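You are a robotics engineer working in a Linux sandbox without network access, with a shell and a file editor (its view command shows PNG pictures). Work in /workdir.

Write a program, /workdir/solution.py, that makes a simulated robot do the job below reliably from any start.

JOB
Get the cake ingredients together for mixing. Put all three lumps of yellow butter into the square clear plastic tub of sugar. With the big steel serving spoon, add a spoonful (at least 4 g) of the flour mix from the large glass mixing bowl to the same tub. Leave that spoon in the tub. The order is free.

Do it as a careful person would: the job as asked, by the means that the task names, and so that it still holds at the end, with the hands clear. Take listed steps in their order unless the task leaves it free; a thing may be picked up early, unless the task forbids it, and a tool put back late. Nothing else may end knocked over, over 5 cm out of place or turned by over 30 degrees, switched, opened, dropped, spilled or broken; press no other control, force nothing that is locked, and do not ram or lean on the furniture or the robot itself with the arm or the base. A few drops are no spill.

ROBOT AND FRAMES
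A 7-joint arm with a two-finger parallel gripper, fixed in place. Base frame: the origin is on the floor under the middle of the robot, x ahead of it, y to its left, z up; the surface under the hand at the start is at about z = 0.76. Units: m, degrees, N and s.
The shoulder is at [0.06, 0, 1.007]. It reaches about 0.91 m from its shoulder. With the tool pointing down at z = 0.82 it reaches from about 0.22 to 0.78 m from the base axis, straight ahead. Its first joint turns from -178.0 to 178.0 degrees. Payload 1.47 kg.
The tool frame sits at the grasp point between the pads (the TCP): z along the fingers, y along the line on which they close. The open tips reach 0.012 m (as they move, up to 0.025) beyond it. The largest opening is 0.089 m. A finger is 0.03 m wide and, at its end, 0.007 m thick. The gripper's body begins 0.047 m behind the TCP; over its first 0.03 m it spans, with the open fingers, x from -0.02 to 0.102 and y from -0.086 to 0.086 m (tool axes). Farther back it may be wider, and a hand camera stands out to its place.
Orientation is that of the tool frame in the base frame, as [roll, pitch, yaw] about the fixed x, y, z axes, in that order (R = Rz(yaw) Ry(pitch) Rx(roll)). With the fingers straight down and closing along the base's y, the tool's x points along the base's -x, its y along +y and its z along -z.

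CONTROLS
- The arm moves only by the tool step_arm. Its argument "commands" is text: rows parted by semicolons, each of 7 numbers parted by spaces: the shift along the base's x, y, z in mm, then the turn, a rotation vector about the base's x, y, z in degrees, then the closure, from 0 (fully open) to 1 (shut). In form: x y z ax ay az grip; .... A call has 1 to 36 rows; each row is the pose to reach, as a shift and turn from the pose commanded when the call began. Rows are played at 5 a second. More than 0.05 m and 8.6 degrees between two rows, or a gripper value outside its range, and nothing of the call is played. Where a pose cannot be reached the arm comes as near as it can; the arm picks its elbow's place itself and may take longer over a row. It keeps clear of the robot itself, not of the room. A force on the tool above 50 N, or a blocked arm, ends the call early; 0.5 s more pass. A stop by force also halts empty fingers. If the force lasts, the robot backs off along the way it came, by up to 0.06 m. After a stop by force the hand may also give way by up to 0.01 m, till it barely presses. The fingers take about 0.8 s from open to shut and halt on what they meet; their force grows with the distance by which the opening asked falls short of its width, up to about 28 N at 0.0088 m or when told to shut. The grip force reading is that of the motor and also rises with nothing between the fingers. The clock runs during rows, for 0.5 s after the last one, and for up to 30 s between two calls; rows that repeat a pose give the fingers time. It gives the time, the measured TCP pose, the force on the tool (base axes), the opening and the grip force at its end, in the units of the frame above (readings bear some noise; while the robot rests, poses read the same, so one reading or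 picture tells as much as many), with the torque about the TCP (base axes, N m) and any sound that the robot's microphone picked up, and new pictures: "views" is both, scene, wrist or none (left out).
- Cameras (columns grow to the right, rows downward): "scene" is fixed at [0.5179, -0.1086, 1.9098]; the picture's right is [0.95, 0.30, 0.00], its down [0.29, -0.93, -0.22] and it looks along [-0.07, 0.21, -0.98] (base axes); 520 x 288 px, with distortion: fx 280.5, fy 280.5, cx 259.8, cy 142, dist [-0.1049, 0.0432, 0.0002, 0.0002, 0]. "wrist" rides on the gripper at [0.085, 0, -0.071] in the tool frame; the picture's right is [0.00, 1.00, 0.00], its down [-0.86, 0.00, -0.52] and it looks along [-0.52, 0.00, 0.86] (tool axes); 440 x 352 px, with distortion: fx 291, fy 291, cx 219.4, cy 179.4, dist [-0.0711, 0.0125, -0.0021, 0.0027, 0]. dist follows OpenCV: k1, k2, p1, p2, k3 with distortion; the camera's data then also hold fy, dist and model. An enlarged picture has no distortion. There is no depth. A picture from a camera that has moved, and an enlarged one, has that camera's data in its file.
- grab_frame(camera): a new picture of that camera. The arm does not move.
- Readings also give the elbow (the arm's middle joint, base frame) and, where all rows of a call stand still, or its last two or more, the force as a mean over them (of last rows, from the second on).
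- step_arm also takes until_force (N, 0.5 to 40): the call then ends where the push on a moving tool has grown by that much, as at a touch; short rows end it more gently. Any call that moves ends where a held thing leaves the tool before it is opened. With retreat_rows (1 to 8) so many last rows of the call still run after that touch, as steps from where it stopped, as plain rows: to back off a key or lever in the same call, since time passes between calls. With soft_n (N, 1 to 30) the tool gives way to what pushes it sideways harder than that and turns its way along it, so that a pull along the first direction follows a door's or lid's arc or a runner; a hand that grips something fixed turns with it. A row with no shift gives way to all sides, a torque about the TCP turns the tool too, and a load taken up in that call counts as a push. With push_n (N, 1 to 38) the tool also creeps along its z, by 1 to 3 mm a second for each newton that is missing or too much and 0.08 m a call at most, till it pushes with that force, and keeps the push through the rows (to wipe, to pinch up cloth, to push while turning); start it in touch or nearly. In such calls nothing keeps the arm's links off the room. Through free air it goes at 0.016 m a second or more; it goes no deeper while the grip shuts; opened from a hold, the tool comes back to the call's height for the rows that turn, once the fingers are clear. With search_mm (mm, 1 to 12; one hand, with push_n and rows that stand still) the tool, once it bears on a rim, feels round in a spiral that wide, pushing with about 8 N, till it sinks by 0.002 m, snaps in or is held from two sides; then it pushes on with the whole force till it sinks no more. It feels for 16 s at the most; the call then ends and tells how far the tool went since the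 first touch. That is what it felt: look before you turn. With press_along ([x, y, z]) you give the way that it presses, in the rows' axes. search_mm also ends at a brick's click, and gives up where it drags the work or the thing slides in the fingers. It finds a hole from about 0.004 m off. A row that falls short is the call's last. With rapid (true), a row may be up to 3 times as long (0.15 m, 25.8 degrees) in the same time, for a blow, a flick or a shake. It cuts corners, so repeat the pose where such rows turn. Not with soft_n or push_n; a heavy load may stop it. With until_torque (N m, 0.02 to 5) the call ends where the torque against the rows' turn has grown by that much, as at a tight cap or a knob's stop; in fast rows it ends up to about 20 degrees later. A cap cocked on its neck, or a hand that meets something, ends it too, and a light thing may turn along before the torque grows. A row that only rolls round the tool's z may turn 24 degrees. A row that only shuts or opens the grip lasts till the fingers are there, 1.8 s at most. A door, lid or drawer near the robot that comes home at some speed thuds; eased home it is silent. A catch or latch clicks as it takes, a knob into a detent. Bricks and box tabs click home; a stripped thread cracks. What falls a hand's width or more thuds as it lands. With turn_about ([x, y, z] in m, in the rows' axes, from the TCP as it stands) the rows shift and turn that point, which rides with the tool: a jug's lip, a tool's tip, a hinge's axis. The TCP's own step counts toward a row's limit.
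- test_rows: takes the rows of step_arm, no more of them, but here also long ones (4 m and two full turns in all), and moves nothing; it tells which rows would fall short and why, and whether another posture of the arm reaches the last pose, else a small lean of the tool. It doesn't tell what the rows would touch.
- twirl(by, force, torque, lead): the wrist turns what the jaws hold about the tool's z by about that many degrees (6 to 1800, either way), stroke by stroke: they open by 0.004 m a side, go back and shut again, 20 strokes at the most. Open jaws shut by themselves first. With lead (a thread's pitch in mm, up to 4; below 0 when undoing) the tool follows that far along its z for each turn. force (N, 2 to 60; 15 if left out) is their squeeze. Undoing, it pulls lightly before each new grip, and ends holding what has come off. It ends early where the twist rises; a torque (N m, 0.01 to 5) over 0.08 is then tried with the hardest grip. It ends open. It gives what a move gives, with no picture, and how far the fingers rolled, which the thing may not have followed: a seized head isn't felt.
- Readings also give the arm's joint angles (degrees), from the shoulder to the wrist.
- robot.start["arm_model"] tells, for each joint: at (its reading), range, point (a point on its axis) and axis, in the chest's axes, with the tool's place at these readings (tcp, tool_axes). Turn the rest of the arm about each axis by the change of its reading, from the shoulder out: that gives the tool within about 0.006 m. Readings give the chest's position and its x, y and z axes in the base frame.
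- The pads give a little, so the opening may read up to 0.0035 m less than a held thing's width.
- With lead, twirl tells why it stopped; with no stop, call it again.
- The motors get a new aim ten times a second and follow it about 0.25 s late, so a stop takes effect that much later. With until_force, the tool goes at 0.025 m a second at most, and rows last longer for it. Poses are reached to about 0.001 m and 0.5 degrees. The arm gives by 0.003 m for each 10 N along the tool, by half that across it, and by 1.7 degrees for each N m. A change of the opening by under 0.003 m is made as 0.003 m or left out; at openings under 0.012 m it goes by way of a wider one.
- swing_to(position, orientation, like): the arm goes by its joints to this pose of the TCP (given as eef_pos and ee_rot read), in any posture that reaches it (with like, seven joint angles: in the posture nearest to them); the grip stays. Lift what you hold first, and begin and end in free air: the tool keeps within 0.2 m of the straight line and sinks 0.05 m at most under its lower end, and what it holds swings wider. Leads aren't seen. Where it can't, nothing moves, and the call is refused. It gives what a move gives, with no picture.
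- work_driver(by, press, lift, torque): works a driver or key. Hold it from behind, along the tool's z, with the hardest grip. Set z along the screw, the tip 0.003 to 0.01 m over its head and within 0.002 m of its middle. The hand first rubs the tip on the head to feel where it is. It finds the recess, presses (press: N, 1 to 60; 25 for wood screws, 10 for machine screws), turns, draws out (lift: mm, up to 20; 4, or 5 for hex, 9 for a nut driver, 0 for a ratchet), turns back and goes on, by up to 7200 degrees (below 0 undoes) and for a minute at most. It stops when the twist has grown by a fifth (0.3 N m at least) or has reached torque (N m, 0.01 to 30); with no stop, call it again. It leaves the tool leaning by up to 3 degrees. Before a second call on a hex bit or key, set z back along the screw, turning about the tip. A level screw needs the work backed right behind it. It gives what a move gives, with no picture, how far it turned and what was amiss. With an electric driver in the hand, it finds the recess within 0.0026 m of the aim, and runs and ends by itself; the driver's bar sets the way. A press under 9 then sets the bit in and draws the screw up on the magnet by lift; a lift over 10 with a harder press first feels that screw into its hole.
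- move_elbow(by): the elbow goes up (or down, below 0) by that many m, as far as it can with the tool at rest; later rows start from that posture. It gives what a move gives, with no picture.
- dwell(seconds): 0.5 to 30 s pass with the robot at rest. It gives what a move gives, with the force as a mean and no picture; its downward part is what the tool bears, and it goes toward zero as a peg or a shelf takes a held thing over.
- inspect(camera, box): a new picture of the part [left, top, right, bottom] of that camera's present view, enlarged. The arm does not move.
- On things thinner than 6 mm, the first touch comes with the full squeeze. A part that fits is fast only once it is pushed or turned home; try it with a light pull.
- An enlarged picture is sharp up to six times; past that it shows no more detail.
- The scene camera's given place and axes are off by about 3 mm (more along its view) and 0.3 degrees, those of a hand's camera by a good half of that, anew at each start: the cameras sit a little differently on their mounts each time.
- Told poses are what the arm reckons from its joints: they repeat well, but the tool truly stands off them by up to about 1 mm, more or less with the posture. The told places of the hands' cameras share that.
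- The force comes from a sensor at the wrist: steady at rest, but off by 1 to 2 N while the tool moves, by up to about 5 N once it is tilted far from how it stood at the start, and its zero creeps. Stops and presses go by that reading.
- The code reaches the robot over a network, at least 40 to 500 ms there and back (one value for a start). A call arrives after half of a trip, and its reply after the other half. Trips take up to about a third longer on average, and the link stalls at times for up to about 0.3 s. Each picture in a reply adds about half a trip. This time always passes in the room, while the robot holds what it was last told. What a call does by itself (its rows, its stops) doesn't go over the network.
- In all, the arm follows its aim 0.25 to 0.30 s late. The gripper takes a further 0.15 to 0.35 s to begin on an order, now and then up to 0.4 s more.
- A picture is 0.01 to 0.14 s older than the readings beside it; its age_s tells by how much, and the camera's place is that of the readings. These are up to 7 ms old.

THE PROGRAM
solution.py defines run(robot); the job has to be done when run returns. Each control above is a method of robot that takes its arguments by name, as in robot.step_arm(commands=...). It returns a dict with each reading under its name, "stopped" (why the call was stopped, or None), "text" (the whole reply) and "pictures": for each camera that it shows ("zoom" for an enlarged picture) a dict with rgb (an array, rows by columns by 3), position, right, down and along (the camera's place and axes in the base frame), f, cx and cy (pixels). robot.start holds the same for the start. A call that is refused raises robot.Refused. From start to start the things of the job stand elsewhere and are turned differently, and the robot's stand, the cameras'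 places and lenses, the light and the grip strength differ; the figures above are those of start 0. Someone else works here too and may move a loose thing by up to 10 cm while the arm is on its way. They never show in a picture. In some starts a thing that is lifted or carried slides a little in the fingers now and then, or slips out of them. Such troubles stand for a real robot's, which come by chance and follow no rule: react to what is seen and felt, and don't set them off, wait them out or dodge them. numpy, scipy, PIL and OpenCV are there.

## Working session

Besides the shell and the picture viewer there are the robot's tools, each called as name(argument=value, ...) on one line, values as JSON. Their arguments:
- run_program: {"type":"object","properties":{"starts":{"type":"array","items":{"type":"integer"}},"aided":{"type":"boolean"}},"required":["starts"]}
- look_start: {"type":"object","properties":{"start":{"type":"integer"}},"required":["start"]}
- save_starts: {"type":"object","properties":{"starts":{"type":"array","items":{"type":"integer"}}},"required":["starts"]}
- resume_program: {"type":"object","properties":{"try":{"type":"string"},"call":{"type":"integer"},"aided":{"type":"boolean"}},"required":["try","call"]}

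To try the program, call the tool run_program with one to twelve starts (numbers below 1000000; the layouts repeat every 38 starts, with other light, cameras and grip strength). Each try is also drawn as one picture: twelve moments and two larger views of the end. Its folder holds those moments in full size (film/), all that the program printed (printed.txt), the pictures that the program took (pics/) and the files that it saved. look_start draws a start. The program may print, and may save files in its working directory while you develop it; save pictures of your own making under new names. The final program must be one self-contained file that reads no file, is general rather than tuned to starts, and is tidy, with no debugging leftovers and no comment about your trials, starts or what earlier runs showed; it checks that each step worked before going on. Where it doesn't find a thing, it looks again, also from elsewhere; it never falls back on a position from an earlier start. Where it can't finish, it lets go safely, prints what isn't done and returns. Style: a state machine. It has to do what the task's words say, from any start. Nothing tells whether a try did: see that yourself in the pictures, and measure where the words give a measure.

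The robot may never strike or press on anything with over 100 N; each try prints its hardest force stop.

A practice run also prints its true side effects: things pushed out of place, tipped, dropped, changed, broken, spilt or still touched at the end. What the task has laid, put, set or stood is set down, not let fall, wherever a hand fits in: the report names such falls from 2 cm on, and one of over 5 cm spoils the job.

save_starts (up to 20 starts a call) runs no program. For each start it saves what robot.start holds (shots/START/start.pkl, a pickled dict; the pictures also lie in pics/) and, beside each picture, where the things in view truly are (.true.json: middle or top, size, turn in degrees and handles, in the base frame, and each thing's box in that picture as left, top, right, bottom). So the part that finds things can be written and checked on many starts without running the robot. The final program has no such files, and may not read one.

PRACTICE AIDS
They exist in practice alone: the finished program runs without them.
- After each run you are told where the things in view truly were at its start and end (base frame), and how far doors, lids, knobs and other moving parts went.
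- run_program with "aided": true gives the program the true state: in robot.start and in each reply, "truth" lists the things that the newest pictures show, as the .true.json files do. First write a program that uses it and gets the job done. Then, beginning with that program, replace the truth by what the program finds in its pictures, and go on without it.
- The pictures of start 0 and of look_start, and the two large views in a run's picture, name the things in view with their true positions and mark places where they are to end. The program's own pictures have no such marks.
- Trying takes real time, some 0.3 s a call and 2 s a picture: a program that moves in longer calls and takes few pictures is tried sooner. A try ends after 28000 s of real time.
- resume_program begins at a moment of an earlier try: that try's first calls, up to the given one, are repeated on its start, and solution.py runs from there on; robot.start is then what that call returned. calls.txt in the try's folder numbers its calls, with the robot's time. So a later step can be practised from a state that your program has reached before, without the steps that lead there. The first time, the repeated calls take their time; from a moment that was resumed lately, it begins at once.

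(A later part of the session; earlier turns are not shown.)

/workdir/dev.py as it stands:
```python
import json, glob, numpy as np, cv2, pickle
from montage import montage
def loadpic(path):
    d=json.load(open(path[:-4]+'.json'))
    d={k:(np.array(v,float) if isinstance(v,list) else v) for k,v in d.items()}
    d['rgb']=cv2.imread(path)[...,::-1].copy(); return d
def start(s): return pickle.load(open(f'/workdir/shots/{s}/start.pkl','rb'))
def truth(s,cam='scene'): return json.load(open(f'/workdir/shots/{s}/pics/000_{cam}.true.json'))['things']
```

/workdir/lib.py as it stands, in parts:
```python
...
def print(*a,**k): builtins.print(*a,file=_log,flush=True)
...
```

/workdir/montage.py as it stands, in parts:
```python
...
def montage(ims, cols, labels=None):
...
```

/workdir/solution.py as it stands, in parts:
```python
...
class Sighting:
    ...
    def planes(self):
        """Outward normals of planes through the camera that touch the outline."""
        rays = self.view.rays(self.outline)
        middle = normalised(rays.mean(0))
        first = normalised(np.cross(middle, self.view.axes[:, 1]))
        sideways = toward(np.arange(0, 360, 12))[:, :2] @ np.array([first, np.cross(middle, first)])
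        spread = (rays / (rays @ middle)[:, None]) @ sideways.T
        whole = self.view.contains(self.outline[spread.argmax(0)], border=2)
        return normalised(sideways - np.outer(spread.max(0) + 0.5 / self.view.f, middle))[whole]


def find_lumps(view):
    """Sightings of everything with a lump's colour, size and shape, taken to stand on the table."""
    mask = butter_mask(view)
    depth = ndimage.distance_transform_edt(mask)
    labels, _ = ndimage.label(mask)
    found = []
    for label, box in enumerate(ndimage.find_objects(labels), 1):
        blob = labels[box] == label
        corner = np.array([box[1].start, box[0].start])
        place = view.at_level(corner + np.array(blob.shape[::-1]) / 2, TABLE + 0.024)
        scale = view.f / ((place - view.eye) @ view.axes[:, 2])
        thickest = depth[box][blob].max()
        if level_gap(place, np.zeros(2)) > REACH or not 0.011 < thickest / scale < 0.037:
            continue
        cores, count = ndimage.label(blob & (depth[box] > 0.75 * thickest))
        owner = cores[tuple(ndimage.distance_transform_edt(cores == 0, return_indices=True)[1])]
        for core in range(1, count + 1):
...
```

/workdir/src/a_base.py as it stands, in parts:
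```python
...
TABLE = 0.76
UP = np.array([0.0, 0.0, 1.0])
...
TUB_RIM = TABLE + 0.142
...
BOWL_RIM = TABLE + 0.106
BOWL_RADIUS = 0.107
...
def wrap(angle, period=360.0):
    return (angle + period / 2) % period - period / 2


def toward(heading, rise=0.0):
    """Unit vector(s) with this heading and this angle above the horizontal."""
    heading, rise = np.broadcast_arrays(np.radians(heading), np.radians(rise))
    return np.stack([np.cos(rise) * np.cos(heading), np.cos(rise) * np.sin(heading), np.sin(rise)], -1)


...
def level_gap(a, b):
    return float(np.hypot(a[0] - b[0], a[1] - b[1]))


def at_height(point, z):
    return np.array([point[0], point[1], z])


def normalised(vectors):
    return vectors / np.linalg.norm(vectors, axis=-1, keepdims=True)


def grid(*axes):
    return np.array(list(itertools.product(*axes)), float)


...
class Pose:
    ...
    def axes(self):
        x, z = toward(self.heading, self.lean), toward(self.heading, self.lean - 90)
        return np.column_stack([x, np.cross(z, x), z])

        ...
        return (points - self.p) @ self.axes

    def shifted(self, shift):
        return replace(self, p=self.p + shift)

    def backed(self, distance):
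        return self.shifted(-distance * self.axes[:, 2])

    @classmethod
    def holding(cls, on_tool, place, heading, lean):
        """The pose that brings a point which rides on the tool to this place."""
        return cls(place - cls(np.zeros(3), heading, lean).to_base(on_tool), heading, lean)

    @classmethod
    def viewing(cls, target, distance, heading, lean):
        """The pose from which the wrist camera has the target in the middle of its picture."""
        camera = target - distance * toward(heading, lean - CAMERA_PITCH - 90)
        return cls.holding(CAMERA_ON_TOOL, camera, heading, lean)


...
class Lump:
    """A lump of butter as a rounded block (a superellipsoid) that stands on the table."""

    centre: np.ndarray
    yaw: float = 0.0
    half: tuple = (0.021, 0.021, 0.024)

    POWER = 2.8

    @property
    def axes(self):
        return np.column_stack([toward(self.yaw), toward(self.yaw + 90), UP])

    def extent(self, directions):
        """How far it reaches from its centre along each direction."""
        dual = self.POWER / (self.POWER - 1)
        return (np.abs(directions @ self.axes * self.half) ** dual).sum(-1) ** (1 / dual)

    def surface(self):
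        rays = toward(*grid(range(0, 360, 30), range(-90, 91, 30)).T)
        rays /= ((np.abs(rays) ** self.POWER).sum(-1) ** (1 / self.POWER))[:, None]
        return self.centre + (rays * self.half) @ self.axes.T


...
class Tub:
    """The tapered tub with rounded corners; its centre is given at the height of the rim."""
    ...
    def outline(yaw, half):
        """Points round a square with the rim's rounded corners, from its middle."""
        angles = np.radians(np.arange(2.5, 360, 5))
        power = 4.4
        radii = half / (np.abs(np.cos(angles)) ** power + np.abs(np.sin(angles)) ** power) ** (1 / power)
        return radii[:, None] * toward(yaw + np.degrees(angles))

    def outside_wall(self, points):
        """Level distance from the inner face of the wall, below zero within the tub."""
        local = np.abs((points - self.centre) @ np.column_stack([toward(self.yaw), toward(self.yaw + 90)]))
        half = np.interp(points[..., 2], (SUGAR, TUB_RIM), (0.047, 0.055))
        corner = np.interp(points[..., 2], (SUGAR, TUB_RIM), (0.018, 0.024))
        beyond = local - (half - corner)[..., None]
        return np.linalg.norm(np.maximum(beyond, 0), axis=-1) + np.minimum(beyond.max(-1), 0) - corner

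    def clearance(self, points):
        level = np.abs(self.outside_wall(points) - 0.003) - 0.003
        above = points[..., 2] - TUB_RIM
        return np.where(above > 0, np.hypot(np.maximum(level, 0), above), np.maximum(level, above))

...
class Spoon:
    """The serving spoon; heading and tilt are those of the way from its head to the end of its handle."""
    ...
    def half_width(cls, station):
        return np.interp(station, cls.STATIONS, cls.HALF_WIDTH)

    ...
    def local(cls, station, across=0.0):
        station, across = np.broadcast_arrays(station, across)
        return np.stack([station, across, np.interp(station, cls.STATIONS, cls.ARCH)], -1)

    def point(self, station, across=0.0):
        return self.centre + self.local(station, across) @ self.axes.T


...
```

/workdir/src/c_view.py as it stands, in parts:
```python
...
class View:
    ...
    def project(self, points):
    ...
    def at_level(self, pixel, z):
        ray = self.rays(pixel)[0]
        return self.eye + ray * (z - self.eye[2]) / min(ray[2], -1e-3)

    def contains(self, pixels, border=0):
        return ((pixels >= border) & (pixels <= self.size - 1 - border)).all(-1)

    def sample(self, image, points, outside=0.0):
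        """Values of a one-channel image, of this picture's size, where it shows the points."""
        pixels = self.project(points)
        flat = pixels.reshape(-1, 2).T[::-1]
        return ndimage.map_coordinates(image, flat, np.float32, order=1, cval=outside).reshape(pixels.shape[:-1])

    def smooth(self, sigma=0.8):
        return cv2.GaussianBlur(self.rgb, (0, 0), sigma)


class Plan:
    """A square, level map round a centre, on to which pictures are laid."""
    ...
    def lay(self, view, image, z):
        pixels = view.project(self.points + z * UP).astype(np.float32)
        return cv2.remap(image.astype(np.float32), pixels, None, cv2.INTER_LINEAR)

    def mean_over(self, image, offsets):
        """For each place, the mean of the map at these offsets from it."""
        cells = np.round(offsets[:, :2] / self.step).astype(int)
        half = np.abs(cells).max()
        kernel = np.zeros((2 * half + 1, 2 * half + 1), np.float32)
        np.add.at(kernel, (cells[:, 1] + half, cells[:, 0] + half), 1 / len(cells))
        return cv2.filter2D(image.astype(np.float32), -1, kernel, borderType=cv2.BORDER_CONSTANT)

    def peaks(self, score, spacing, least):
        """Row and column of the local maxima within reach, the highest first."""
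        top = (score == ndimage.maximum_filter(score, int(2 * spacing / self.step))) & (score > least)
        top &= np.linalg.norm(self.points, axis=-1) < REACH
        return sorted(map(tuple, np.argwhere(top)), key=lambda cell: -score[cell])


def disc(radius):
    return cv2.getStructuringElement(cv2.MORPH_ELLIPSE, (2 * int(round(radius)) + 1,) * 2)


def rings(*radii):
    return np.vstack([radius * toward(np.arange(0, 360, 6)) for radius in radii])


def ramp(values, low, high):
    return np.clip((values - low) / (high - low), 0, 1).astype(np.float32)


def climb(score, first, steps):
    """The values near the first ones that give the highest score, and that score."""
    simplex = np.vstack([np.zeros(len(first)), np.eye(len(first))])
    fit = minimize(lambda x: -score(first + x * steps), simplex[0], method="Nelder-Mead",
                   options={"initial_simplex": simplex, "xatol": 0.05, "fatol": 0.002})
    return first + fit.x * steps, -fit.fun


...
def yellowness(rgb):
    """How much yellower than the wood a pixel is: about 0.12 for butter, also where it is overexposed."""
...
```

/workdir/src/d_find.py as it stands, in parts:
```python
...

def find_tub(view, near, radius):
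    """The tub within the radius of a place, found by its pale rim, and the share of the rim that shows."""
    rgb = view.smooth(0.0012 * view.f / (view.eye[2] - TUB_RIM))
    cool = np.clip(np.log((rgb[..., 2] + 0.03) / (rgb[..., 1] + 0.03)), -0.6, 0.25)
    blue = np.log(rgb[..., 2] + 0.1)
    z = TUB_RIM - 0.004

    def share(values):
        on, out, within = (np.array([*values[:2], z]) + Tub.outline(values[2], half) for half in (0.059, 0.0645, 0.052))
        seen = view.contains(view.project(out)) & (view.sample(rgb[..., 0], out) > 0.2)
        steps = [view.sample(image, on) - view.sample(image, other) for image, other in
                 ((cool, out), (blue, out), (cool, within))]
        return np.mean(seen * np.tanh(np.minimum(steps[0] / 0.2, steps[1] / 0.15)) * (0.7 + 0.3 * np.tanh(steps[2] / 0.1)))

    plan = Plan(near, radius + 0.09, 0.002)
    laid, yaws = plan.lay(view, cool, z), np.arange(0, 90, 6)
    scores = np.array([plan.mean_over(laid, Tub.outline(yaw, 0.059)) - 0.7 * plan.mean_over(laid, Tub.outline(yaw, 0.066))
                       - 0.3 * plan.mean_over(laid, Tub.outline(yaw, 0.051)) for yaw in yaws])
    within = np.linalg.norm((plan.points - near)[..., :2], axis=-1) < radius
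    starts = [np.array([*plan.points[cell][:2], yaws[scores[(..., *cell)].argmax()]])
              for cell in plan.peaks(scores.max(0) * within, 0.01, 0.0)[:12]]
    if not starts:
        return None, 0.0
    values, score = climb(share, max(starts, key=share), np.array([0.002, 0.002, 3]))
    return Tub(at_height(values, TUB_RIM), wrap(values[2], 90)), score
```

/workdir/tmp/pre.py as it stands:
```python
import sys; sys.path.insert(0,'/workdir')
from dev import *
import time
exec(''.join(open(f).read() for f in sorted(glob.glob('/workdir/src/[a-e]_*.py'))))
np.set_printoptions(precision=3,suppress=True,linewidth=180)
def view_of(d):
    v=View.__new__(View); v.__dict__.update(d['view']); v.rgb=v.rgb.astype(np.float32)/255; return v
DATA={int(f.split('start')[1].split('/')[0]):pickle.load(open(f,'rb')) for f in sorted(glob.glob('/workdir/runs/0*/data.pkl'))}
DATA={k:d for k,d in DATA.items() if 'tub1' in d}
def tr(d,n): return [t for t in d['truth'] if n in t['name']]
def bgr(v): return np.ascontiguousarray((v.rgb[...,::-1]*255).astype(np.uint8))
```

```bash
cd /workdir && python3 - <<'E'
p='/workdir/src/a_base.py'; s=open(p).read()
s=s.replace("power = 4.4","power = 4.75")
s=s.replace("level = np.abs(self.outside_wall(points) - 0.003) - 0.003","level = np.abs(self.outside_wall(points) - 0.0045) - 0.0045")
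open(p,'w').write(s)
p='/workdir/src/d_find.py'; s=open(p).read()
a=s.index('def find_tub(')
s=s[:a]+'''def find_tub(view, near, radius):
    """The tub within the radius of a place, found by the outer edge of its pale rim; None if it is not there."""
    lip, half = TUB_RIM - 0.005, 0.0642
    rgb = view.smooth()
    blue = np.log(rgb[..., 2] + 0.1)
    coolness = np.log(rgb[..., 2] + 0.1) - np.log(rgb[..., 0] + 0.1)

    def share(values, band=0.0015):
        middle = np.array([values[0], values[1], values[3]])
        on, out = (middle + Tub.outline(values[2], half + side * band) for side in (-1, 1))
        brighter = np.tanh((view.sample(blue, on, np.nan) - view.sample(blue, out, np.nan)) / 0.3)
        pale = ramp(np.abs(view.sample(coolness, on) - 0.03), 0.45, 0.25)
        return np.mean(np.nan_to_num(brighter * pale)) - ((values[3] - lip) / 0.03) ** 2

    plan = Plan(near, radius + 0.09, 0.002)
    laid, yaws = plan.lay(view, np.clip(blue, -1.2, 0) + np.clip(coolness, -0.6, 0.1), lip), np.arange(0, 90, 6)
    scores = np.array([plan.mean_over(laid, Tub.outline(yaw, half - 0.003))
                       - plan.mean_over(laid, Tub.outline(yaw, half + 0.003)) for yaw in yaws])
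    within = np.linalg.norm((plan.points - near)[..., :2], axis=-1) < radius
    starts = [np.array([*plan.points[cell][:2], yaws[scores[(..., *cell)].argmax()], lip])
              for cell in plan.peaks(scores.max(0) * within, 0.008, 0.0)[:15]]
    if not starts:
        return None
    steps = np.array([0.002, 0.002, 3, 0.003])
    rough, _ = climb(lambda values: share(values, 0.003), max(starts, key=lambda values: share(values, 0.003)), steps)
    values, score = climb(share, rough, steps / 2)
    return Tub(at_height(values, TUB_RIM), wrap(values[2], 90), score) if score > 0.0 else None


def find_lumps(view, z=TABLE + 0.024):
    """Sightings of everything with a lump's colour, size and shape whose middle is at about this height."""
    yellow = yellowness(view.smooth(0.7))
    mask = ndimage.binary_fill_holes(ndimage.binary_opening(yellow > 0.05, disc(1)))
    depth = ndimage.distance_transform_edt(mask)
    labels, _ = ndimage.label(mask)
    found = []
    for label, box in enumerate(ndimage.find_objects(labels), 1):
        blob = labels[box] == label
        corner = np.array([box[1].start, box[0].start])
        place = view.at_level(corner + np.array(blob.shape[::-1]) / 2, z)
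        scale = view.f / ((place - view.eye) @ view.axes[:, 2])
        thickest = depth[box][blob].max()
        if not 0.011 < thickest / scale < 0.04:
            continue
        cores, count = ndimage.label(blob & (depth[box] > 0.7 * thickest))
        owner = cores[tuple(ndimage.distance_transform_edt(cores == 0, return_indices=True)[1])]
        for core in range(1, count + 1):
            part = np.pad(blob & (owner == core), 1).astype(np.uint8)
            part = cv2.morphologyEx(part, cv2.MORPH_OPEN, disc(0.4 * thickest))[1:-1, 1:-1] > 0
            pixels = np.argwhere(part)[:, ::-1] + corner
            if not 0.0007 < len(pixels) / scale**2 < 0.0042 or np.median(yellow[box][part]) < 0.075:
                continue
            outline = cv2.convexHull(pixels.astype(np.int32))[:, 0]
            if len(pixels) > 0.85 * cv2.contourArea(outline):
                found.append(Sighting(view, outline, view.at_level(pixels.mean(0), z)))
    return found


@dataclass
class Sighting:
    """A lump's outline in one picture."""

    view: View
    outline: np.ndarray
    centre: np.ndarray

    def planes(self):
        """Outward normals of planes through the camera that touch the outline."""
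        rays = self.view.rays(self.outline)
        middle = normalised(rays.mean(0))
        first = normalised(np.cross(middle, self.view.axes[:, 1]))
        sideways = toward(np.arange(0, 360, 12))[:, :2] @ np.array([first, np.cross(middle, first)])
        spread = (rays / (rays @ middle)[:, None]) @ sideways.T
        whole = self.view.contains(self.outline[spread.argmax(0)], border=2)
        return normalised(sideways - np.outer(spread.max(0), middle))[whole]


def fit_lump(sightings):
    """The rounded block that touches the planes of all the sightings."""
    planes = [(one.view.eye, one.planes()) for one in sightings]

    def lump(values):
        return Lump(np.array([values[0], values[1], TABLE + values[5]]), 1000 * values[2], tuple(values[3:]))

    def misses(values):
        guess = lump(values)
        gaps = [normals @ (guess.centre - eye) + guess.extent(normals) for eye, normals in planes]
        return 1000 * np.concatenate([*gaps, 0.3 * (values[3:] - Lump.half)])

    fits = [least_squares(misses, [*sightings[-1].centre[:2], yaw / 1000, *Lump.half], loss="soft_l1", x_scale=0.001)
            for yaw in (0, 30, 60)]
    return lump(min(fits, key=lambda fit: fit.cost).x)


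'''
open(p,'w').write(s)
p='/workdir/src/a_base.py'; s=open(p).read()
s=s.replace('''    centre: np.ndarray
    yaw: float

    @staticmethod''','''    centre: np.ndarray
    yaw: float
    score: float = 0.0

    @staticmethod''')
open(p,'w').write(s)
E
cat > tmp/t5.py <<'E'
exec(open('/workdir/tmp/pre.py').read())
for s,d in DATA.items():
    t=tr(d,'plastic tub')[0]; c=np.array(t['centre']); o=[]
    for k in ('ztub','tub0','tub1'):
        t0=time.time(); tub=find_tub(view_of(d[k]),c+[.03,-.02,0],0.13)
        o.append(f'{k} {(1000*(tub.centre-c)[:2]).round(1)} {wrap(tub.yaw-t["yaw"],90):.1f} sc {tub.score:.2f}')
    f=[find_tub(view_of(d[k]),np.array(tr(d,'glass mixing')[0]['centre'])+[.05,0,0],0.13) for k in ('zbowl','spoon2')]
    print(s,' | '.join(o),'false',[round(x.score,2) for x in f if x],'%.2fs'%(time.time()-t0))
ims=[];L=[]
for s,d in DATA.items():
    for k,t in enumerate(tr(d,'butter piece')):
        c=np.array(t['centre']); o=[]; S=[]
        for n in (f'zlump{k}',f'lump{k}a',f'lump{k}b'):
            if n not in d: continue
            v=view_of(d[n]); F=[f for f in find_lumps(v) if level_gap(f.centre,c)<0.03]
            im=bgr(v)
            for f in F: cv2.polylines(im,[f.outline],True,(255,0,0),1)
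            if n[0]!='z': ims.append(cv2.resize(cv2.getRectSubPix(im,(90,90),tuple(v.project(c).tolist())),None,fx=2,fy=2)); L.append(f'{s} {n[4:]}')
            if not F: o.append(n+' MISS'); continue
            if n[0]=='z': o.append(f'z {(1000*(F[0].centre-c)[:2]).round(0)}'); continue
            S.append(F[0]); l=fit_lump(S); h=np.array(l.half); y=l.yaw
            if abs(wrap(y-t['yaw'],180))>45: h=h[[1,0,2]]; y+=90
            o.append(f'{n[-1]} {(1000*(l.centre-c)).round(1)} y {wrap(y-t["yaw"],180):.0f} d {(2000*h-1000*np.array(t["size"])).round(0)}')
        print(s,k,' | '.join(o))
cv2.imwrite('/workdir/tmp/a.png',montage(ims,11,L))
E
python3 tmp/t5.py
```

```text
44 ztub [-5.   2.8] -0.3 sc 0.96 | tub0 [-0.6  0.7] -0.3 sc 0.96 | tub1 [-1.  -0.4] -1.0 sc 0.91 false [np.float64(0.28), np.float64(0.17)] 2.07s
49 ztub [ 4.3 -2.6] 0.1 sc 0.99 | tub0 [-0.  -0.8] -0.1 sc 0.95 | tub1 [ 0.  -1.6] -0.4 sc 0.93 false [np.float64(0.26), np.float64(0.24)] 2.00s
69 ztub [-7.  -1.1] 0.3 sc 0.99 | tub0 [-0.4  1.3] 0.4 sc 0.92 | tub1 [-1.2  0.7] -0.8 sc 0.89 false [np.float64(0.27), np.float64(0.27)] 2.08s
75 ztub [1.5 3.1] 0.4 sc 0.97 | tub0 [ 0.3 -0.8] -0.2 sc 0.95 | tub1 [-0.1  0.2] 0.1 sc 0.90 false [np.float64(0.25), np.float64(0.24)] 2.09s
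40 ztub [-2.3  2.2] -0.5 sc 0.99 | tub0 [-0.6 -0.3] -0.5 sc 0.99 | tub1 [-0.9 -1.6] -0.6 sc 0.98 false [np.float64(0.25), np.float64(0.22)] 2.05s
42 ztub [ 4.6 -4.6] -0.6 sc 0.88 | tub0 [-2.1  1. ] -0.4 sc 0.96 | tub1 [-2.5 -1. ] -0.4 sc 0.89 false [np.float64(0.23), np.float64(0.16)] 1.84s
61 ztub [ 0.6 -3.2] -0.1 sc 0.95 | tub0 [-0.4  0.1] -0.2 sc 0.94 | tub1 [-0.9 -0.4] -0.8 sc 0.90 false [np.float64(0.23), np.float64(0.24)] 1.84s
64 ztub [-3.4 -0.2] -0.2 sc 0.98 | tub0 [0.5 1.9] -0.0 sc 0.95 | tub1 [-0.7  0.7] 0.6 sc 0.91 false [np.float64(0.25), np.float64(0.24)] 1.90s
70 ztub [ 2.1 -3. ] 0.2 sc 0.99 | tub0 [-0.8 -1.4] -0.1 sc 0.95 | tub1 [ 0.1 -2.1] -2.1 sc 0.89 false [np.float64(0.24), np.float64(0.22)] 2.01s
72 ztub [ 4.8 -6.1] 0.1 sc 0.98 | tub0 [ 0.6 -1.4] -0.0 sc 0.95 | tub1 [-0.2 -0.9] 0.3 sc 0.90 false [np.float64(0.29), np.float64(0.23)] 2.08s
44 0 z [-5.  3.] | a [-0.6  4.   0.3] y 2 d [-3.  0.  1.] | b [-2.1  2.8 -6.7] y 1 d [ -2.   1. -13.]
44 1 z [-7.  4.] | a [-1.2  3.3 -4.8] y -6 d [  4.  -3. -10.]
44 2 z [-9. -1.] | a [-1.9  1.   1.6] y -12 d [-4. -2.  3.]
49 0 z [ 6. -2.] | a [1.6 2.9 1. ] y -1 d [-3. -1.  2.] | b [ 0.3  1.2 -6.8] y -2 d [ -0.  -0. -14.]
49 1 z [ 7. -4.] | a [ 2.2  2.2 -5. ] y -1 d [ -1.  -3. -10.] | b [  1.5   0.3 -12.5] y -1 d [  0.  -1. -25.]
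49 2 z [ 3. -4.] | a [-1.2 -1.3  1.9] y -2 d [-0. -0.  4.]
69 0 z [-4. -1.] | lump0a MISS | lump0b MISS
69 1 z [-4. -2.] | a [ 2.3 -1.2 -3.1] y 24 d [-3. -4. -6.]
69 2 z [-4.  0.] | a [ 0.4  7.9 14.3] y 10 d [-5. -6. 29.] | b [-0.4  3.8 -0.7] y 7 d [-1. -2. -1.]
75 0 z [1. 5.] | a [ 3.4 -2.8  6.3] y -1 d [-1. -0. 13.]
75 1 z [3. 2.] | a [ 1.4 -0.6 -4.4] y -0 d [ 1. -1. -9.]
75 2 z [1. 6.] | a [ 2.5 -2.1  1.8] y 0 d [ 0. -1.  4.]
40 0 z [-4.  1.] | a [-0.1  1.9 -0.8] y -2 d [-1.  2. -2.] | b [-1.4  0.9 -6.9] y -2 d [  0.   3. -14.]
40 1 z [-1.  3.] | a [ 1.5  1.7 -5.1] y -5 d [ -1.  -2. -10.] | b [  0.1   0.4 -12.3] y -4 d [  1.  -0. -25.]
40 2 z [-6. -0.] | a [ 0.6 -0.5 -1.5] y -9 d [-2.  1. -3.] | b [ -1.4  -1.7 -10.5] y -8 d [  0.   3. -21.]
42 0 z [ 5. -5.] | a [-0.7  2.1  0.7] y -5 d [-5.  2.  1.]
42 1 z [ 4. -7.] | a [-2.6 -2.2 -3.9] y -12 d [-3. -7. -8.]
42 2 z [ 4. -6.] | a [0.5 2.  3.1] y -25 d [ 2. -9.  6.]
61 0 z [ 3. -7.] | a [ 1.4  2.8 -0.2] y -4 d [-2. -1. -0.]
61 1 z [ 4. -6.] | a [ 1.2  1.5 -5. ] y 1 d [ -1.   0. -10.] | b [  0.2  -0.2 -12.5] y 0 d [ -0.   2. -25.]
61 2 z [ 3. -6.] | a [0.9 3.4 1.3] y 8 d [-3. -1.  3.] | b [ 0.2  2.3 -3.8] y 3 d [-2. -0. -8.]
64 0 z [-2.  0.] | a [ 4.   2.6 -0.3] y -2 d [-3. -3. -1.] | b [  1.5   1.9 -10.3] y -3 d [ -1.  -1. -21.]
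64 1 z [-4.  0.] | a [ 1.3  3.8 -1. ] y 4 d [ 3. -3. -2.] | b [-0.5  2.2 -9.1] y 4 d [  3.  -1. -18.]
64 2 z [-2. -1.] | a [2.5 4.6 0.4] y -1 d [-3. -2.  1.]
70 0 z [ 3. -4.] | a [ 2.3  0.5 -0.7] y -4 d [-3. -2. -1.] | b [ 1.5 -0.3 -4.5] y -4 d [-2. -1. -9.]
70 1 z [-1. -7.] | a [-1.  -2.4 -4.7] y -4 d [ 0. -2. -9.]
70 2 z [ 0. -3.] | a [0.5 0.4 2.5] y -7 d [ 0. -2.  5.]
72 0 z [  7. -11.] | a [ 3.1  1.3 -1. ] y 0 d [-3. -2. -2.]
72 1 z [  5. -10.] | a [ 0.4  1.7 -4. ] y -5 d [ 4. -3. -8.]
72 2 z [  6. -10.] | a [3.  1.1 0.5] y 1 d [-3. -3.  1.] | b [ 1.9  0.4 -4.5] y -2 d [-2. -2. -9.]
```

View /workdir/tmp/a.png

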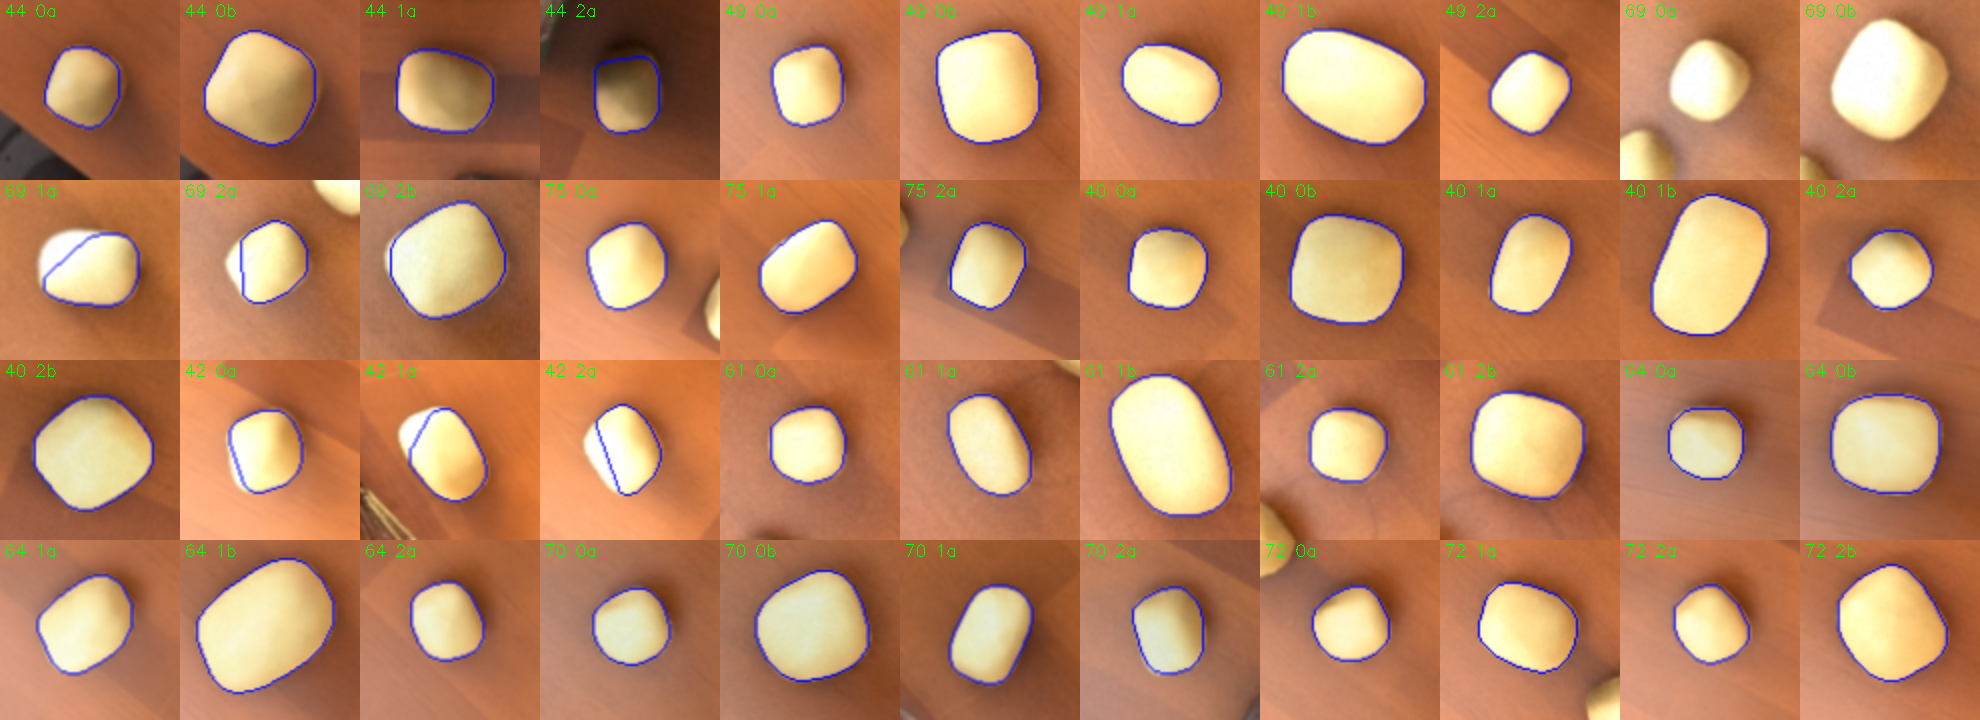

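```bash
cd /workdir && python3 - <<'E'
p='/workdir/src/d_find.py'; s=open(p).read()
s=s.replace("if score > 0.0 else None","if score > 0.42 else None")
s=s.replace('''    yellow = yellowness(view.smooth(0.7))
    mask = ndimage.binary_fill_holes(ndimage.binary_opening(yellow > 0.05, disc(1)))
''','''    rgb = view.smooth(0.7)
    yellow, white = yellowness(rgb), (rgb[..., :2].min(-1) > 0.9) & (rgb[..., 1] > rgb[..., 2] - 0.01)
    mask = ndimage.binary_fill_holes(ndimage.binary_opening((yellow > 0.05) | white, disc(1)))
''')
s=s.replace('''            if not 0.0007 < len(pixels) / scale**2 < 0.0042 or np.median(yellow[box][part]) < 0.075:
                continue
''','''            if not 0.0007 < len(pixels) / scale**2 < 0.0042 or np.mean(yellow[box][part] > 0.075) < 0.3:
                continue
''')
a=s.index('def fit_lump')
s=s[:a]
s=s.replace('''        return normalised(sideways - np.outer(spread.max(0), middle))[whole]
''','''        return normalised(sideways - np.outer(spread.max(0) + 0.5 / self.view.f, middle))[whole]

    def lump(self):
        """The rounded block on the table that touches these planes; it is taken to be about as tall as long."""
        normals = self.planes()

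        def block(values):
            height = 0.55 * max(values[3:])
            return Lump(at_height(values, TABLE + 2 * height), 1000 * values[2], (*values[3:], 2 * height))

        def misses(values):
            guess = block(values)
            gaps = normals @ (guess.centre - self.view.eye) + guess.extent(normals)
            return 1000 * np.r_[gaps, 0.2 * (values[3:] - 0.021)]

        fits = [least_squares(misses, [*self.centre[:2], yaw / 1000, 0.023, 0.019], loss="soft_l1", x_scale=0.001)
                for yaw in (0, 45, 90, 135)]
        return block(min(fits, key=lambda fit: fit.cost).x)
''').replace('''            height = 0.55 * max(values[3:])
            return Lump(at_height(values, TABLE + 2 * height), 1000 * values[2], (*values[3:], 2 * height))''','''            height = 1.08 * max(values[3:])
            return Lump(at_height(values, TABLE + height), 1000 * values[2], (*values[3:], height))''')
s+='''class HandleFinder:
    """Matches the outline of the spoon's handle with the edges in one or more pictures."""

    STATIONS = np.arange(-0.025, 0.115, 0.005)

    def __init__(self, *views):
        self.views = [(view, np.log(view.smooth(0.7) + 0.08)) for view in views]

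    def contrast(self, first, second):
        """For each picture, from 0 to 1, how much the colours at two sets of points differ."""
        steps = [np.max([np.abs(view.sample(logs[..., k], first, np.nan) - view.sample(logs[..., k], second, np.nan))
                         for k in (0, 2)], axis=0) for view, logs in self.views]
        return np.nan_to_num(np.tanh(np.array(steps) / 0.25))

    def match(self, spoon, band=0.001, stations=STATIONS):
        """The share of the handle's two sides and of its end that lies on edges."""
        half = spoon.half_width(stations)
        sides = [self.contrast(spoon.point(stations, side * (half - band)), spoon.point(stations, side * (half + band)))
                 for side in (-1, 1)]
        across = np.array([-0.003, 0, 0.003])
        end = self.contrast(spoon.point(spoon.END - band, across), spoon.point(spoon.END + band, across))
        return 0.85 * np.mean(sides) + 0.15 * end.mean()

    def search(self, centres, headings, tilt):
        """The guesses, out of all these centres and headings, for which the handle stands out most."""
        stations = self.STATIONS[::2]
        wide = Spoon.half_width(stations) + 0.004
        guesses = []
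        for heading in headings:
            spoon = Spoon(np.zeros(3), heading, tilt)
            middle, left, right = (centres[:, None] + spoon.point(stations, side * wide) for side in (0, -1, 1))
            ridge = np.minimum(self.contrast(middle, left), self.contrast(middle, right)) - 0.5 * self.contrast(left, right)
            scores = ridge.mean((0, 2))
            guesses += [(scores[k], Spoon(centres[k], heading, tilt)) for k in np.argsort(scores)[-3:]]
        return [spoon for _, spoon in sorted(guesses, key=lambda guess: -guess[0])[:8]]

    def refine(self, guess, trust):
        """The best fit near the guess, and its match; trust is how far its height may be off."""
        def spoon(values):
            return Spoon(values[:3], *values[3:])

        def score(values, band):
            return self.match(spoon(values), band) - 0.05 * np.sum(((values - first)[[2, 4]] / [trust, 400 * trust]) ** 2)

        first = np.array([*guess.centre, guess.heading, guess.tilt])
        along = np.r_[guess.axes[:, 0] * [1, 1, 0], 0, 0]
        values = max((first + shift * along for shift in np.arange(-0.03, 0.031, 0.003)), key=lambda v: score(v, 0.002))
        for band in (0.002, 0.001):
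            values, _ = climb(lambda v: score(v, band), values, band * np.array([1, 1, 1, 600, 600]))
        return spoon(values), self.match(spoon(values))


'''
open(p,'w').write(s)
E
cat > tmp/t6.py <<'E'
exec(open('/workdir/tmp/pre.py').read())
E=[]
for s,d in DATA.items():
    for k,t in enumerate(tr(d,'butter piece')):
        c=np.array(t['centre'])
        for n in (f'zlump{k}',f'lump{k}a',f'lump{k}b'):
            if n not in d: continue
            A=find_lumps(view_of(d[n])); F=[f for f in A if level_gap(f.centre,c)<0.03]
            ex=[f.centre for f in A if all(level_gap(f.centre,u['centre'])>0.03 for u in tr(d,'butter piece'))]
            if ex: print(s,n,'extra',ex)
            if not F: print(s,n,'MISS'); continue
            if n[0]=='z': continue
            l=F[0].lump(); h=np.array(l.half); y=l.yaw
            if abs(wrap(y-t['yaw'],180))>45: h=h[[1,0,2]]; y+=90
            E.append([*(1000*(l.centre-c)),wrap(y-t["yaw"],180),*(2000*h-1000*np.array(t["size"]))])
print(np.percentile(E,[0,10,50,90,100],axis=0).round(1))
ims=[]
for s,d in DATA.items():
    t=tr(d,'serving spoon')[0]; c=np.array(t['centre']); b=np.array(tr(d,'glass mixing')[0]['centre'])+[.01,-.015,0]
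    def err(sp): return f'{(1000*(sp.centre-c)).round(1)} h {wrap(sp.heading-t["yaw"]-180):.1f} t {sp.tilt:.1f}'
    t0=time.time(); H=HandleFinder(view_of(d['zbowl'])); G=[]
    for h in range(0,360,4):
        cen=at_height(b,TABLE+.073)+grid((0.03,0.05,0.07),np.arange(-.04,.041,.002))@np.array([toward(h),toward(h+90)])
        G+=H.search(cen,[h],33)[:1]
    t1=time.time()
    best=sorted(G,key=lambda g:-H.match(g,0.002))[:3]
    R=[H.refine(g,0.002) for g in best]; sp,m=max(R,key=lambda r:r[1]); o=f'scene {err(sp)} m {m:.2f} {t1-t0:.1f}s {time.time()-t1:.1f}s'
    V=[view_of(d[k]) for k in ('spoon0','spoon1')]; H=HandleFinder(*V); t0=time.time()
    cen=sp.centre+grid([0],np.arange(-.02,.021,.002),np.arange(-.012,.013,.004))@sp.axes.T
    G=H.search(cen,sp.heading+np.arange(-6,7,2),33)
    sp,m=H.refine(G[0],0.015); print(s,o,f'| wrist {err(sp)} m {m:.2f} {time.time()-t0:.1f}s third {HandleFinder(view_of(d["spoon2"])).match(sp):.2f}')
    if len(ims)<8:
      for v in (V[0],view_of(d['spoon2'])):
        im=cv2.resize(bgr(v),None,fx=3,fy=3,interpolation=cv2.INTER_CUBIC); st=np.arange(-.045,.1216,.0045)
        for side in (-1,1):
            for p in v.project(sp.point(st,side*sp.half_width(st))): cv2.circle(im,tuple((3*p+1).round().astype(int).tolist()),1,(0,255,0),-1)
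        x=int(3*v.project(sp.point(0.04))[0]); ims.append(im[120:850,x-120:x+120])
cv2.imwrite('/workdir/tmp/a.png',montage(ims,8))
E
python3 tmp/t6.py
```

```text
44 lump1a extra [array([ 0.803, -0.124,  0.784])]
44 lump2a extra [array([0.707, 0.479, 0.784])]
[[ -4.1  -2.6  -2.9 -17.   -2.3  -3.7  -5.9]
 [ -1.3  -1.   -2.5  -7.8  -2.   -2.7  -5.1]
 [  0.7   1.7  -0.7  -1.3  -1.   -0.9  -1.4]
 [  2.5   3.6   0.7   2.6   1.9   1.5   1.5]
 [  3.4   4.8   1.8   7.6   4.3   3.9   3.6]]
44 scene [-5.2  6.3 -0. ] h -0.5 t 33.0 m 0.74 0.8s 2.5s | wrist [ 7.7 -0.5 -3.6] h -0.1 t 33.7 m 0.67 1.0s third 0.47
49 scene [ 6.  -6.3 -0.1] h 1.4 t 33.0 m 0.63 0.8s 2.6s | wrist [-0.5  0.2 -0.8] h 0.7 t 32.9 m 0.72 1.6s third 0.59
69 scene [-8.7 -0.9 -0. ] h 1.5 t 33.0 m 0.76 0.7s 2.5s | wrist [ 1.6  1.6 -3.6] h 1.4 t 32.8 m 0.67 1.2s third 0.62
75 scene [ 2.3  4.3 -0. ] h 1.1 t 33.0 m 0.70 0.9s 2.2s | wrist [  1.7 -12.4  -7.4] h -1.8 t 34.3 m 0.58 1.2s third 0.53
40 scene [-5.   2.3 -0.2] h 0.6 t 33.0 m 0.71 0.7s 2.3s | wrist [ 2.2  2.6 -2.3] h -1.5 t 33.7 m 0.67 1.0s third 0.73
42 scene [ 2.4 -5.8 -0.1] h -0.4 t 33.1 m 0.79 0.7s 2.5s | wrist [-1.6  2.3 -3.9] h 1.0 t 32.8 m 0.75 1.0s third 0.71
61 scene [-0.3 -3.5 -0.1] h 0.5 t 33.0 m 0.66 0.7s 2.4s | wrist [-0.6  1.4  0.2] h 0.3 t 32.1 m 0.68 1.4s third 0.59
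64 scene [-2.1 -1.3  0.3] h 0.1 t 33.4 m 0.72 0.6s 2.7s | wrist [ 5.5  3.9 -6.9] h -2.0 t 32.4 m 0.63 1.9s third 0.56
70 scene [15.4 -4.7 -0. ] h 1.1 t 33.0 m 0.73 1.3s 3.7s | wrist [ 0.  -0.3  2.7] h -0.1 t 34.0 m 0.67 1.5s third 0.64
72 scene [17.5 -4.3 -0. ] h 1.1 t 33.0 m 0.70 1.0s 2.2s | wrist [6.7 0.8 1.5] h 0.7 t 31.9 m 0.69 1.6s third 0.51
```

View /workdir/tmp/a.png

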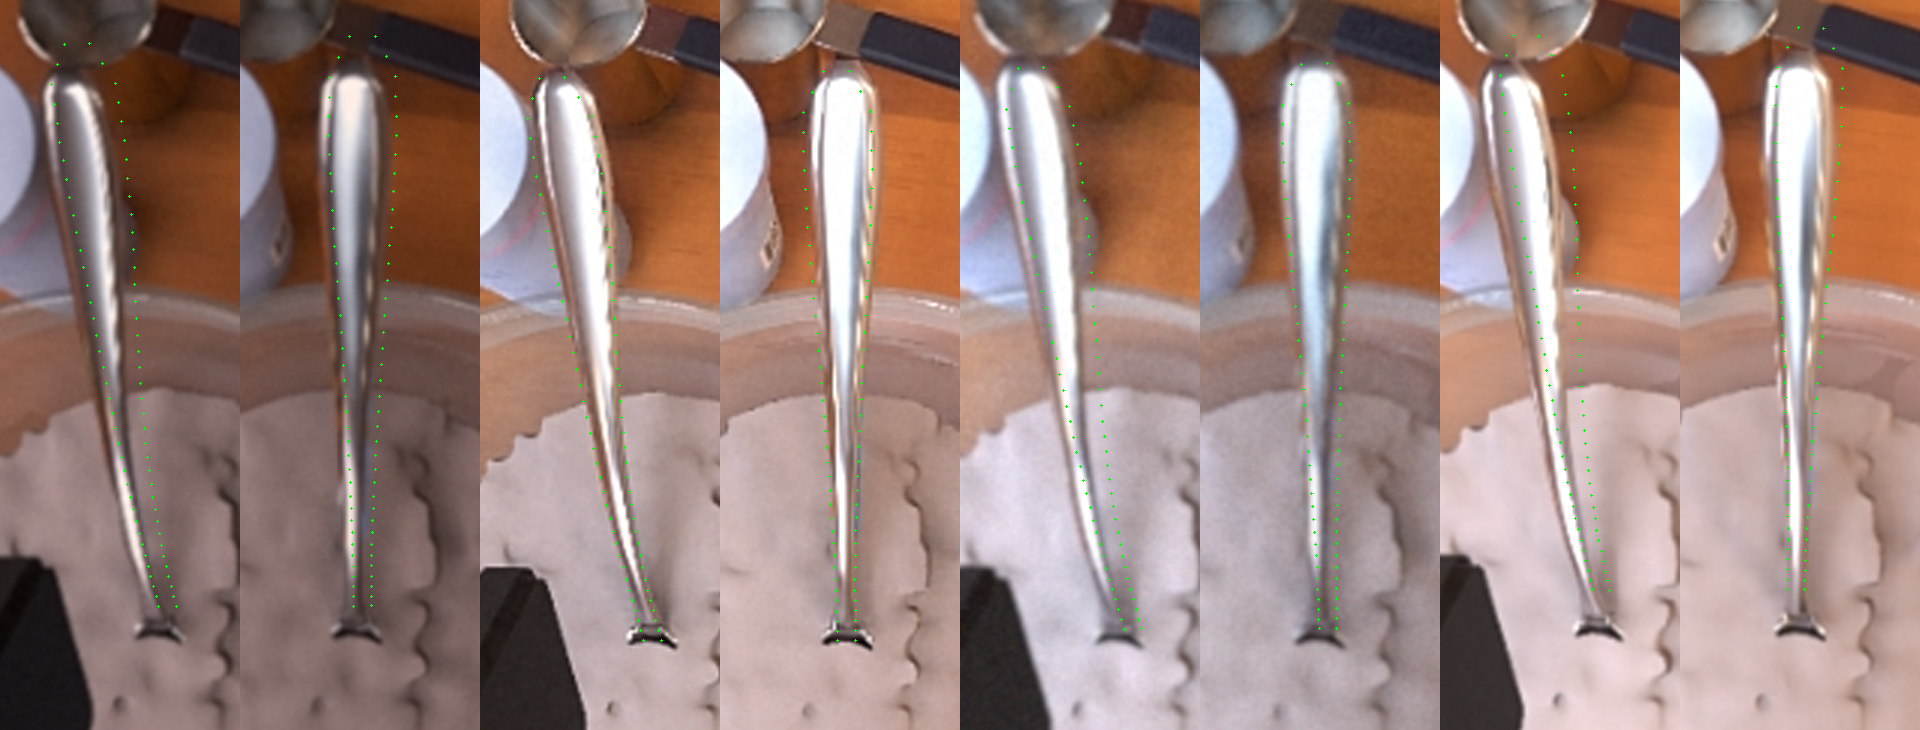

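```bash
cd /workdir && python3 - <<'E'
p='/workdir/src/d_find.py'; s=open(p).read()
a=s.index('class HandleFinder')
s=s[:a]+'''def find_bowl(view, near, radius):
    """The middle of the glass bowl's rim within the radius of a place; None if it is not there."""
    rgb = view.smooth()
    blue = np.log(rgb[..., 2] + 0.1)

    def share(values, band):
        on, out = (values + rings(BOWL_RADIUS + side * band) for side in (-1, 1))
        step = view.sample(blue, on, np.nan) - view.sample(blue, out, np.nan)
        return np.mean(np.nan_to_num(np.tanh(step / 0.15))) - ((values[2] - BOWL_RIM) / 0.03) ** 2

    plan = Plan(near, radius + 0.12, 0.002)
    laid = plan.lay(view, np.clip(blue, -1.2, 0), BOWL_RIM)
    scores = plan.mean_over(laid, rings(BOWL_RADIUS - 0.003)) - plan.mean_over(laid, rings(BOWL_RADIUS + 0.003))
    within = np.linalg.norm((plan.points - near)[..., :2], axis=-1) < radius
    starts = [at_height(plan.points[cell], BOWL_RIM) for cell in plan.peaks(scores * within, 0.006, 0.0)[:15]]
    if not starts:
        return None
    rough = max(starts, key=lambda values: share(values, 0.003))
    values, score = climb(lambda values: share(values, 0.002), rough, np.full(3, 0.002))
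    return at_height(values, BOWL_RIM), score


class Handle:
    """Tells how well the spoon's handle, a pale strip that widens toward its end, fits a picture."""

    STATIONS = np.arange(-0.03, 0.115, 0.005)

    def __init__(self, view):
        self.view = view
        self.blue = np.log(view.smooth(0.7)[..., 2] + 0.1)

    def shade(self, points):
        return self.view.sample(self.blue, points, np.nan)

    def sides(self, spoon, stations=STATIONS, shifts=np.zeros(3)):
        """How much paler it is than what lies on both sides; one value for each shift of the spoon."""
        half = spoon.half_width(stations)
        across = np.vstack([np.outer([-0.6, -0.3, 0, 0.3, 0.6], half), half + 0.0012, -half - 0.0012])
        shades = self.shade(shifts[..., None, None, :] + spoon.point(stations, across))
        steps = shades[..., :5, :].mean(-2, keepdims=True) - shades[..., 5:, :]
        return np.nan_to_num(np.tanh(steps / 0.3)).mean((-2, -1))

    def match(self, spoon):
        across = np.array([[-0.003], [0], [0.003]])
        before, beyond = (self.shade(spoon.point(spoon.END - 0.001 + side * np.arange(0.001, 0.008, 0.001), across))
                          for side in (-1, 1))
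        return 0.8 * self.sides(spoon) + 0.2 * np.nan_to_num(np.tanh((before.mean() - beyond.mean()) / 0.6))


def find_spoon(view, bowl):
    """The spoon that stands in the bowl with its handle on the rim; None if there is none."""
    handle = Handle(view)

    def resting(values):
        return Spoon.resting(bowl, *values)

    guesses = []
    for heading in range(0, 360, 3):
        offsets = np.arange(-0.03, 0.031, 0.002)
        scores = handle.sides(resting((heading, 0, 0.07)), handle.STATIONS[:-4:2], np.outer(offsets, toward(heading + 90)))
        guesses.append((scores.max(), heading, offsets[scores.argmax()]))
    starts = [np.array([heading, offset, station]) for _, heading, offset in sorted(guesses)[-4:]
              for station in np.arange(0.02, 0.105, 0.004)]
    first = max(starts, key=lambda values: handle.match(resting(values)))
    values, score = climb(lambda values: handle.match(resting(values)), first, np.array([2, 0.002, 0.003]))
    return resting(values), score


'''
open(p,'w').write(s)
p='/workdir/src/a_base.py'; s=open(p).read()
s=s.replace('''    @classmethod
    def half_width(''','''    @classmethod
    def resting(cls, bowl, heading, offset, station):
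        """With its tip on the bowl's floor and this station on the rim, so far to the left of the bowl's middle."""
        rim = at_height(bowl, BOWL_RIM + 0.003) + offset * toward(heading + 90)
        rim += np.sqrt(BOWL_RADIUS**2 - offset**2) * toward(heading)
        length, _, arch = cls.local(station) - cls.local(cls.TIP)
        tilt = np.degrees(np.arcsin((BOWL_RIM - TABLE - 0.003) / length) - np.arctan2(arch, length))
        return cls(rim - cls(np.zeros(3), heading, tilt).point(station), heading, tilt)

    @classmethod
    def half_width(''')
open(p,'w').write(s)
E
cat > tmp/t6.py <<'E'
exec(open('/workdir/tmp/pre.py').read())
ims=[]
for s,d in DATA.items():
    t=tr(d,'serving spoon')[0]; c=np.array(t['centre']); b=np.array(tr(d,'glass mixing')[0]['centre'])
    o=[]
    for k in ('zbowl','spoon2','spoon1'):
        t0=time.time(); v=view_of(d[k]); bowl,bs=find_bowl(v,b+[.02,-.02,0],0.1); sp,m=find_spoon(v,bowl)
        R=np.array([toward(t['yaw']+180),toward(t['yaw']+270),UP])
        o.append(f'{k} b {(1000*R@(bowl-b))[:2].round(1)} {bs:.2f} s {(1000*R@(sp.centre-c)).round(1)} h {wrap(sp.heading-t["yaw"]-180):.1f} t {sp.tilt:.1f} m {m:.2f}')
        if k=='spoon2':
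            im=cv2.resize(bgr(v),None,fx=3,fy=3,interpolation=cv2.INTER_CUBIC); st=np.arange(-.045,.1216,.0045)
            for p in v.project(np.vstack([sp.point(st,side*sp.half_width(st)) for side in (-1,1)]+[bowl+rings(BOWL_RADIUS)])): cv2.circle(im,tuple((3*p+1).round().astype(int).tolist()),1,(0,255,0),-1)
            x=int(3*v.project(sp.point(0.04))[0]); ims.append(im[120:850,x-100:x+100])
    v=view_of(d['ztub']); f=find_bowl(v,np.array(tr(d,'plastic tub')[0]['centre']),0.08)
    print(s,' | '.join(o),'false %.2f %.2f'%(f[1],find_spoon(v,f[0])[1]),'%.1fs'%(time.time()-t0))
cv2.imwrite('/workdir/tmp/a.png',montage(ims,10))
E
python3 tmp/t6.py
```

```text
44 zbowl b [-6.   5.8] 0.88 s [-1.2  6.7  0.2] h -0.2 t 33.8 m 0.81 | spoon2 b [0.3 2. ] 0.39 s [ 1.   3.1 -0.9] h -0.1 t 33.1 m 0.78 | spoon1 b [0.4 2.4] 0.48 s [-0.8  3.9 -1.4] h -0.2 t 32.8 m 0.82 false 0.26 0.28 1.4s
49 zbowl b [ 3.9 -2.4] 0.92 s [ 6.6 -3.  -0.4] h -0.4 t 33.4 m 0.71 | spoon2 b [ 2.7 -0.1] 0.36 s [ 2.7  1.2 -1.1] h -1.6 t 33.0 m 0.71 | spoon1 b [1.  1.3] 0.44 s [ 3.   1.5 -0.6] h -1.3 t 33.3 m 0.73 false 0.25 0.30 1.4s
69 zbowl b [-4.9  7.4] 0.98 s [-6.3  8.8 -1.5] h -0.8 t 32.8 m 0.77 | spoon2 b [4.3 4.4] 0.36 s [ 4.4  3.8 -1. ] h -0.3 t 33.0 m 0.77 | spoon1 b [3.5 4.4] 0.43 s [ 2.2  2.8 -1.4] h -0.3 t 32.8 m 0.80 false 0.21 0.16 1.4s
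75 zbowl b [-3.1  3.4] 0.90 s [-2.3  4.9 -0.9] h -1.1 t 33.1 m 0.80 | spoon2 b [1.8 0.6] 0.41 s [ 2.8  2.4 -0.8] h -1.0 t 33.2 m 0.76 | spoon1 b [2.8 1.6] 0.44 s [ 4.6  2.3 -0.6] h -1.0 t 33.3 m 0.71 false 0.31 0.33 1.3s
40 zbowl b [-3.5  4. ] 0.97 s [-3.9  4.5 -1.2] h -1.0 t 33.0 m 0.78 | spoon2 b [ 0.9 -0.1] 0.38 s [ 1.7  1.4 -0.9] h -1.3 t 33.1 m 0.73 | spoon1 b [0.8 2. ] 0.49 s [ 2.3  1.8 -0.7] h -1.2 t 33.2 m 0.71 false 0.16 0.41 1.5s
42 zbowl b [ 2.3 -3.3] 0.85 s [ 2.4 -2.6 -1.1] h 0.4 t 33.0 m 0.64 | spoon2 b [-1.8  4.1] 0.38 s [-1.3  4.3 -1. ] h -0.1 t 33.1 m 0.69 | spoon1 b [0.  3.3] 0.46 s [ 0.7  5.7 -0.9] h -0.8 t 33.1 m 0.74 false 0.17 0.18 2.0s
61 zbowl b [-1.2 -1.7] 0.92 s [ 0.7 -0.3 -0.6] h -0.6 t 33.3 m 0.63 | spoon2 b [1.9 1.1] 0.36 s [ 2.1  2.3 -1. ] h -1.3 t 33.0 m 0.77 | spoon1 b [2.1 2.2] 0.43 s [ 3.4  2.  -0.7] h -0.8 t 33.2 m 0.77 false 0.16 0.12 1.2s
64 zbowl b [-2.2  2.3] 0.91 s [-1.7  1.8 -1. ] h 0.7 t 33.1 m 0.52 | spoon2 b [0.9 1. ] 0.38 s [ 2.6  4.3 -0.6] h -0.6 t 33.3 m 0.73 | spoon1 b [3.2 3.4] 0.45 s [ 3.1  5.1 -1.1] h -1.0 t 33.0 m 0.75 false 0.18 0.21 1.4s
70 zbowl b [ 2.  -2.3] 0.96 s [ 1.9 -1.2 -1.1] h -0.5 t 33.0 m 0.75 | spoon2 b [0.3 0.3] 0.37 s [ 1.8  1.  -0.7] h -1.6 t 33.2 m 0.76 | spoon1 b [0.9 1.4] 0.45 s [ 2.1  0.7 -0.8] h -1.1 t 33.2 m 0.75 false 0.21 0.29 1.2s
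72 zbowl b [ 4.2 -4.8] 0.92 s [ 5.7 -3.7 -0.7] h -0.7 t 33.2 m 0.81 | spoon2 b [0.2 0.3] 0.37 s [ 1.4  1.3 -0.8] h -0.7 t 33.2 m 0.76 | spoon1 b [2.6 0.7] 0.45 s [ 0.8  2.4 -1.6] h -0.8 t 32.7 m 0.76 false 0.21 0.34 1.7s
```

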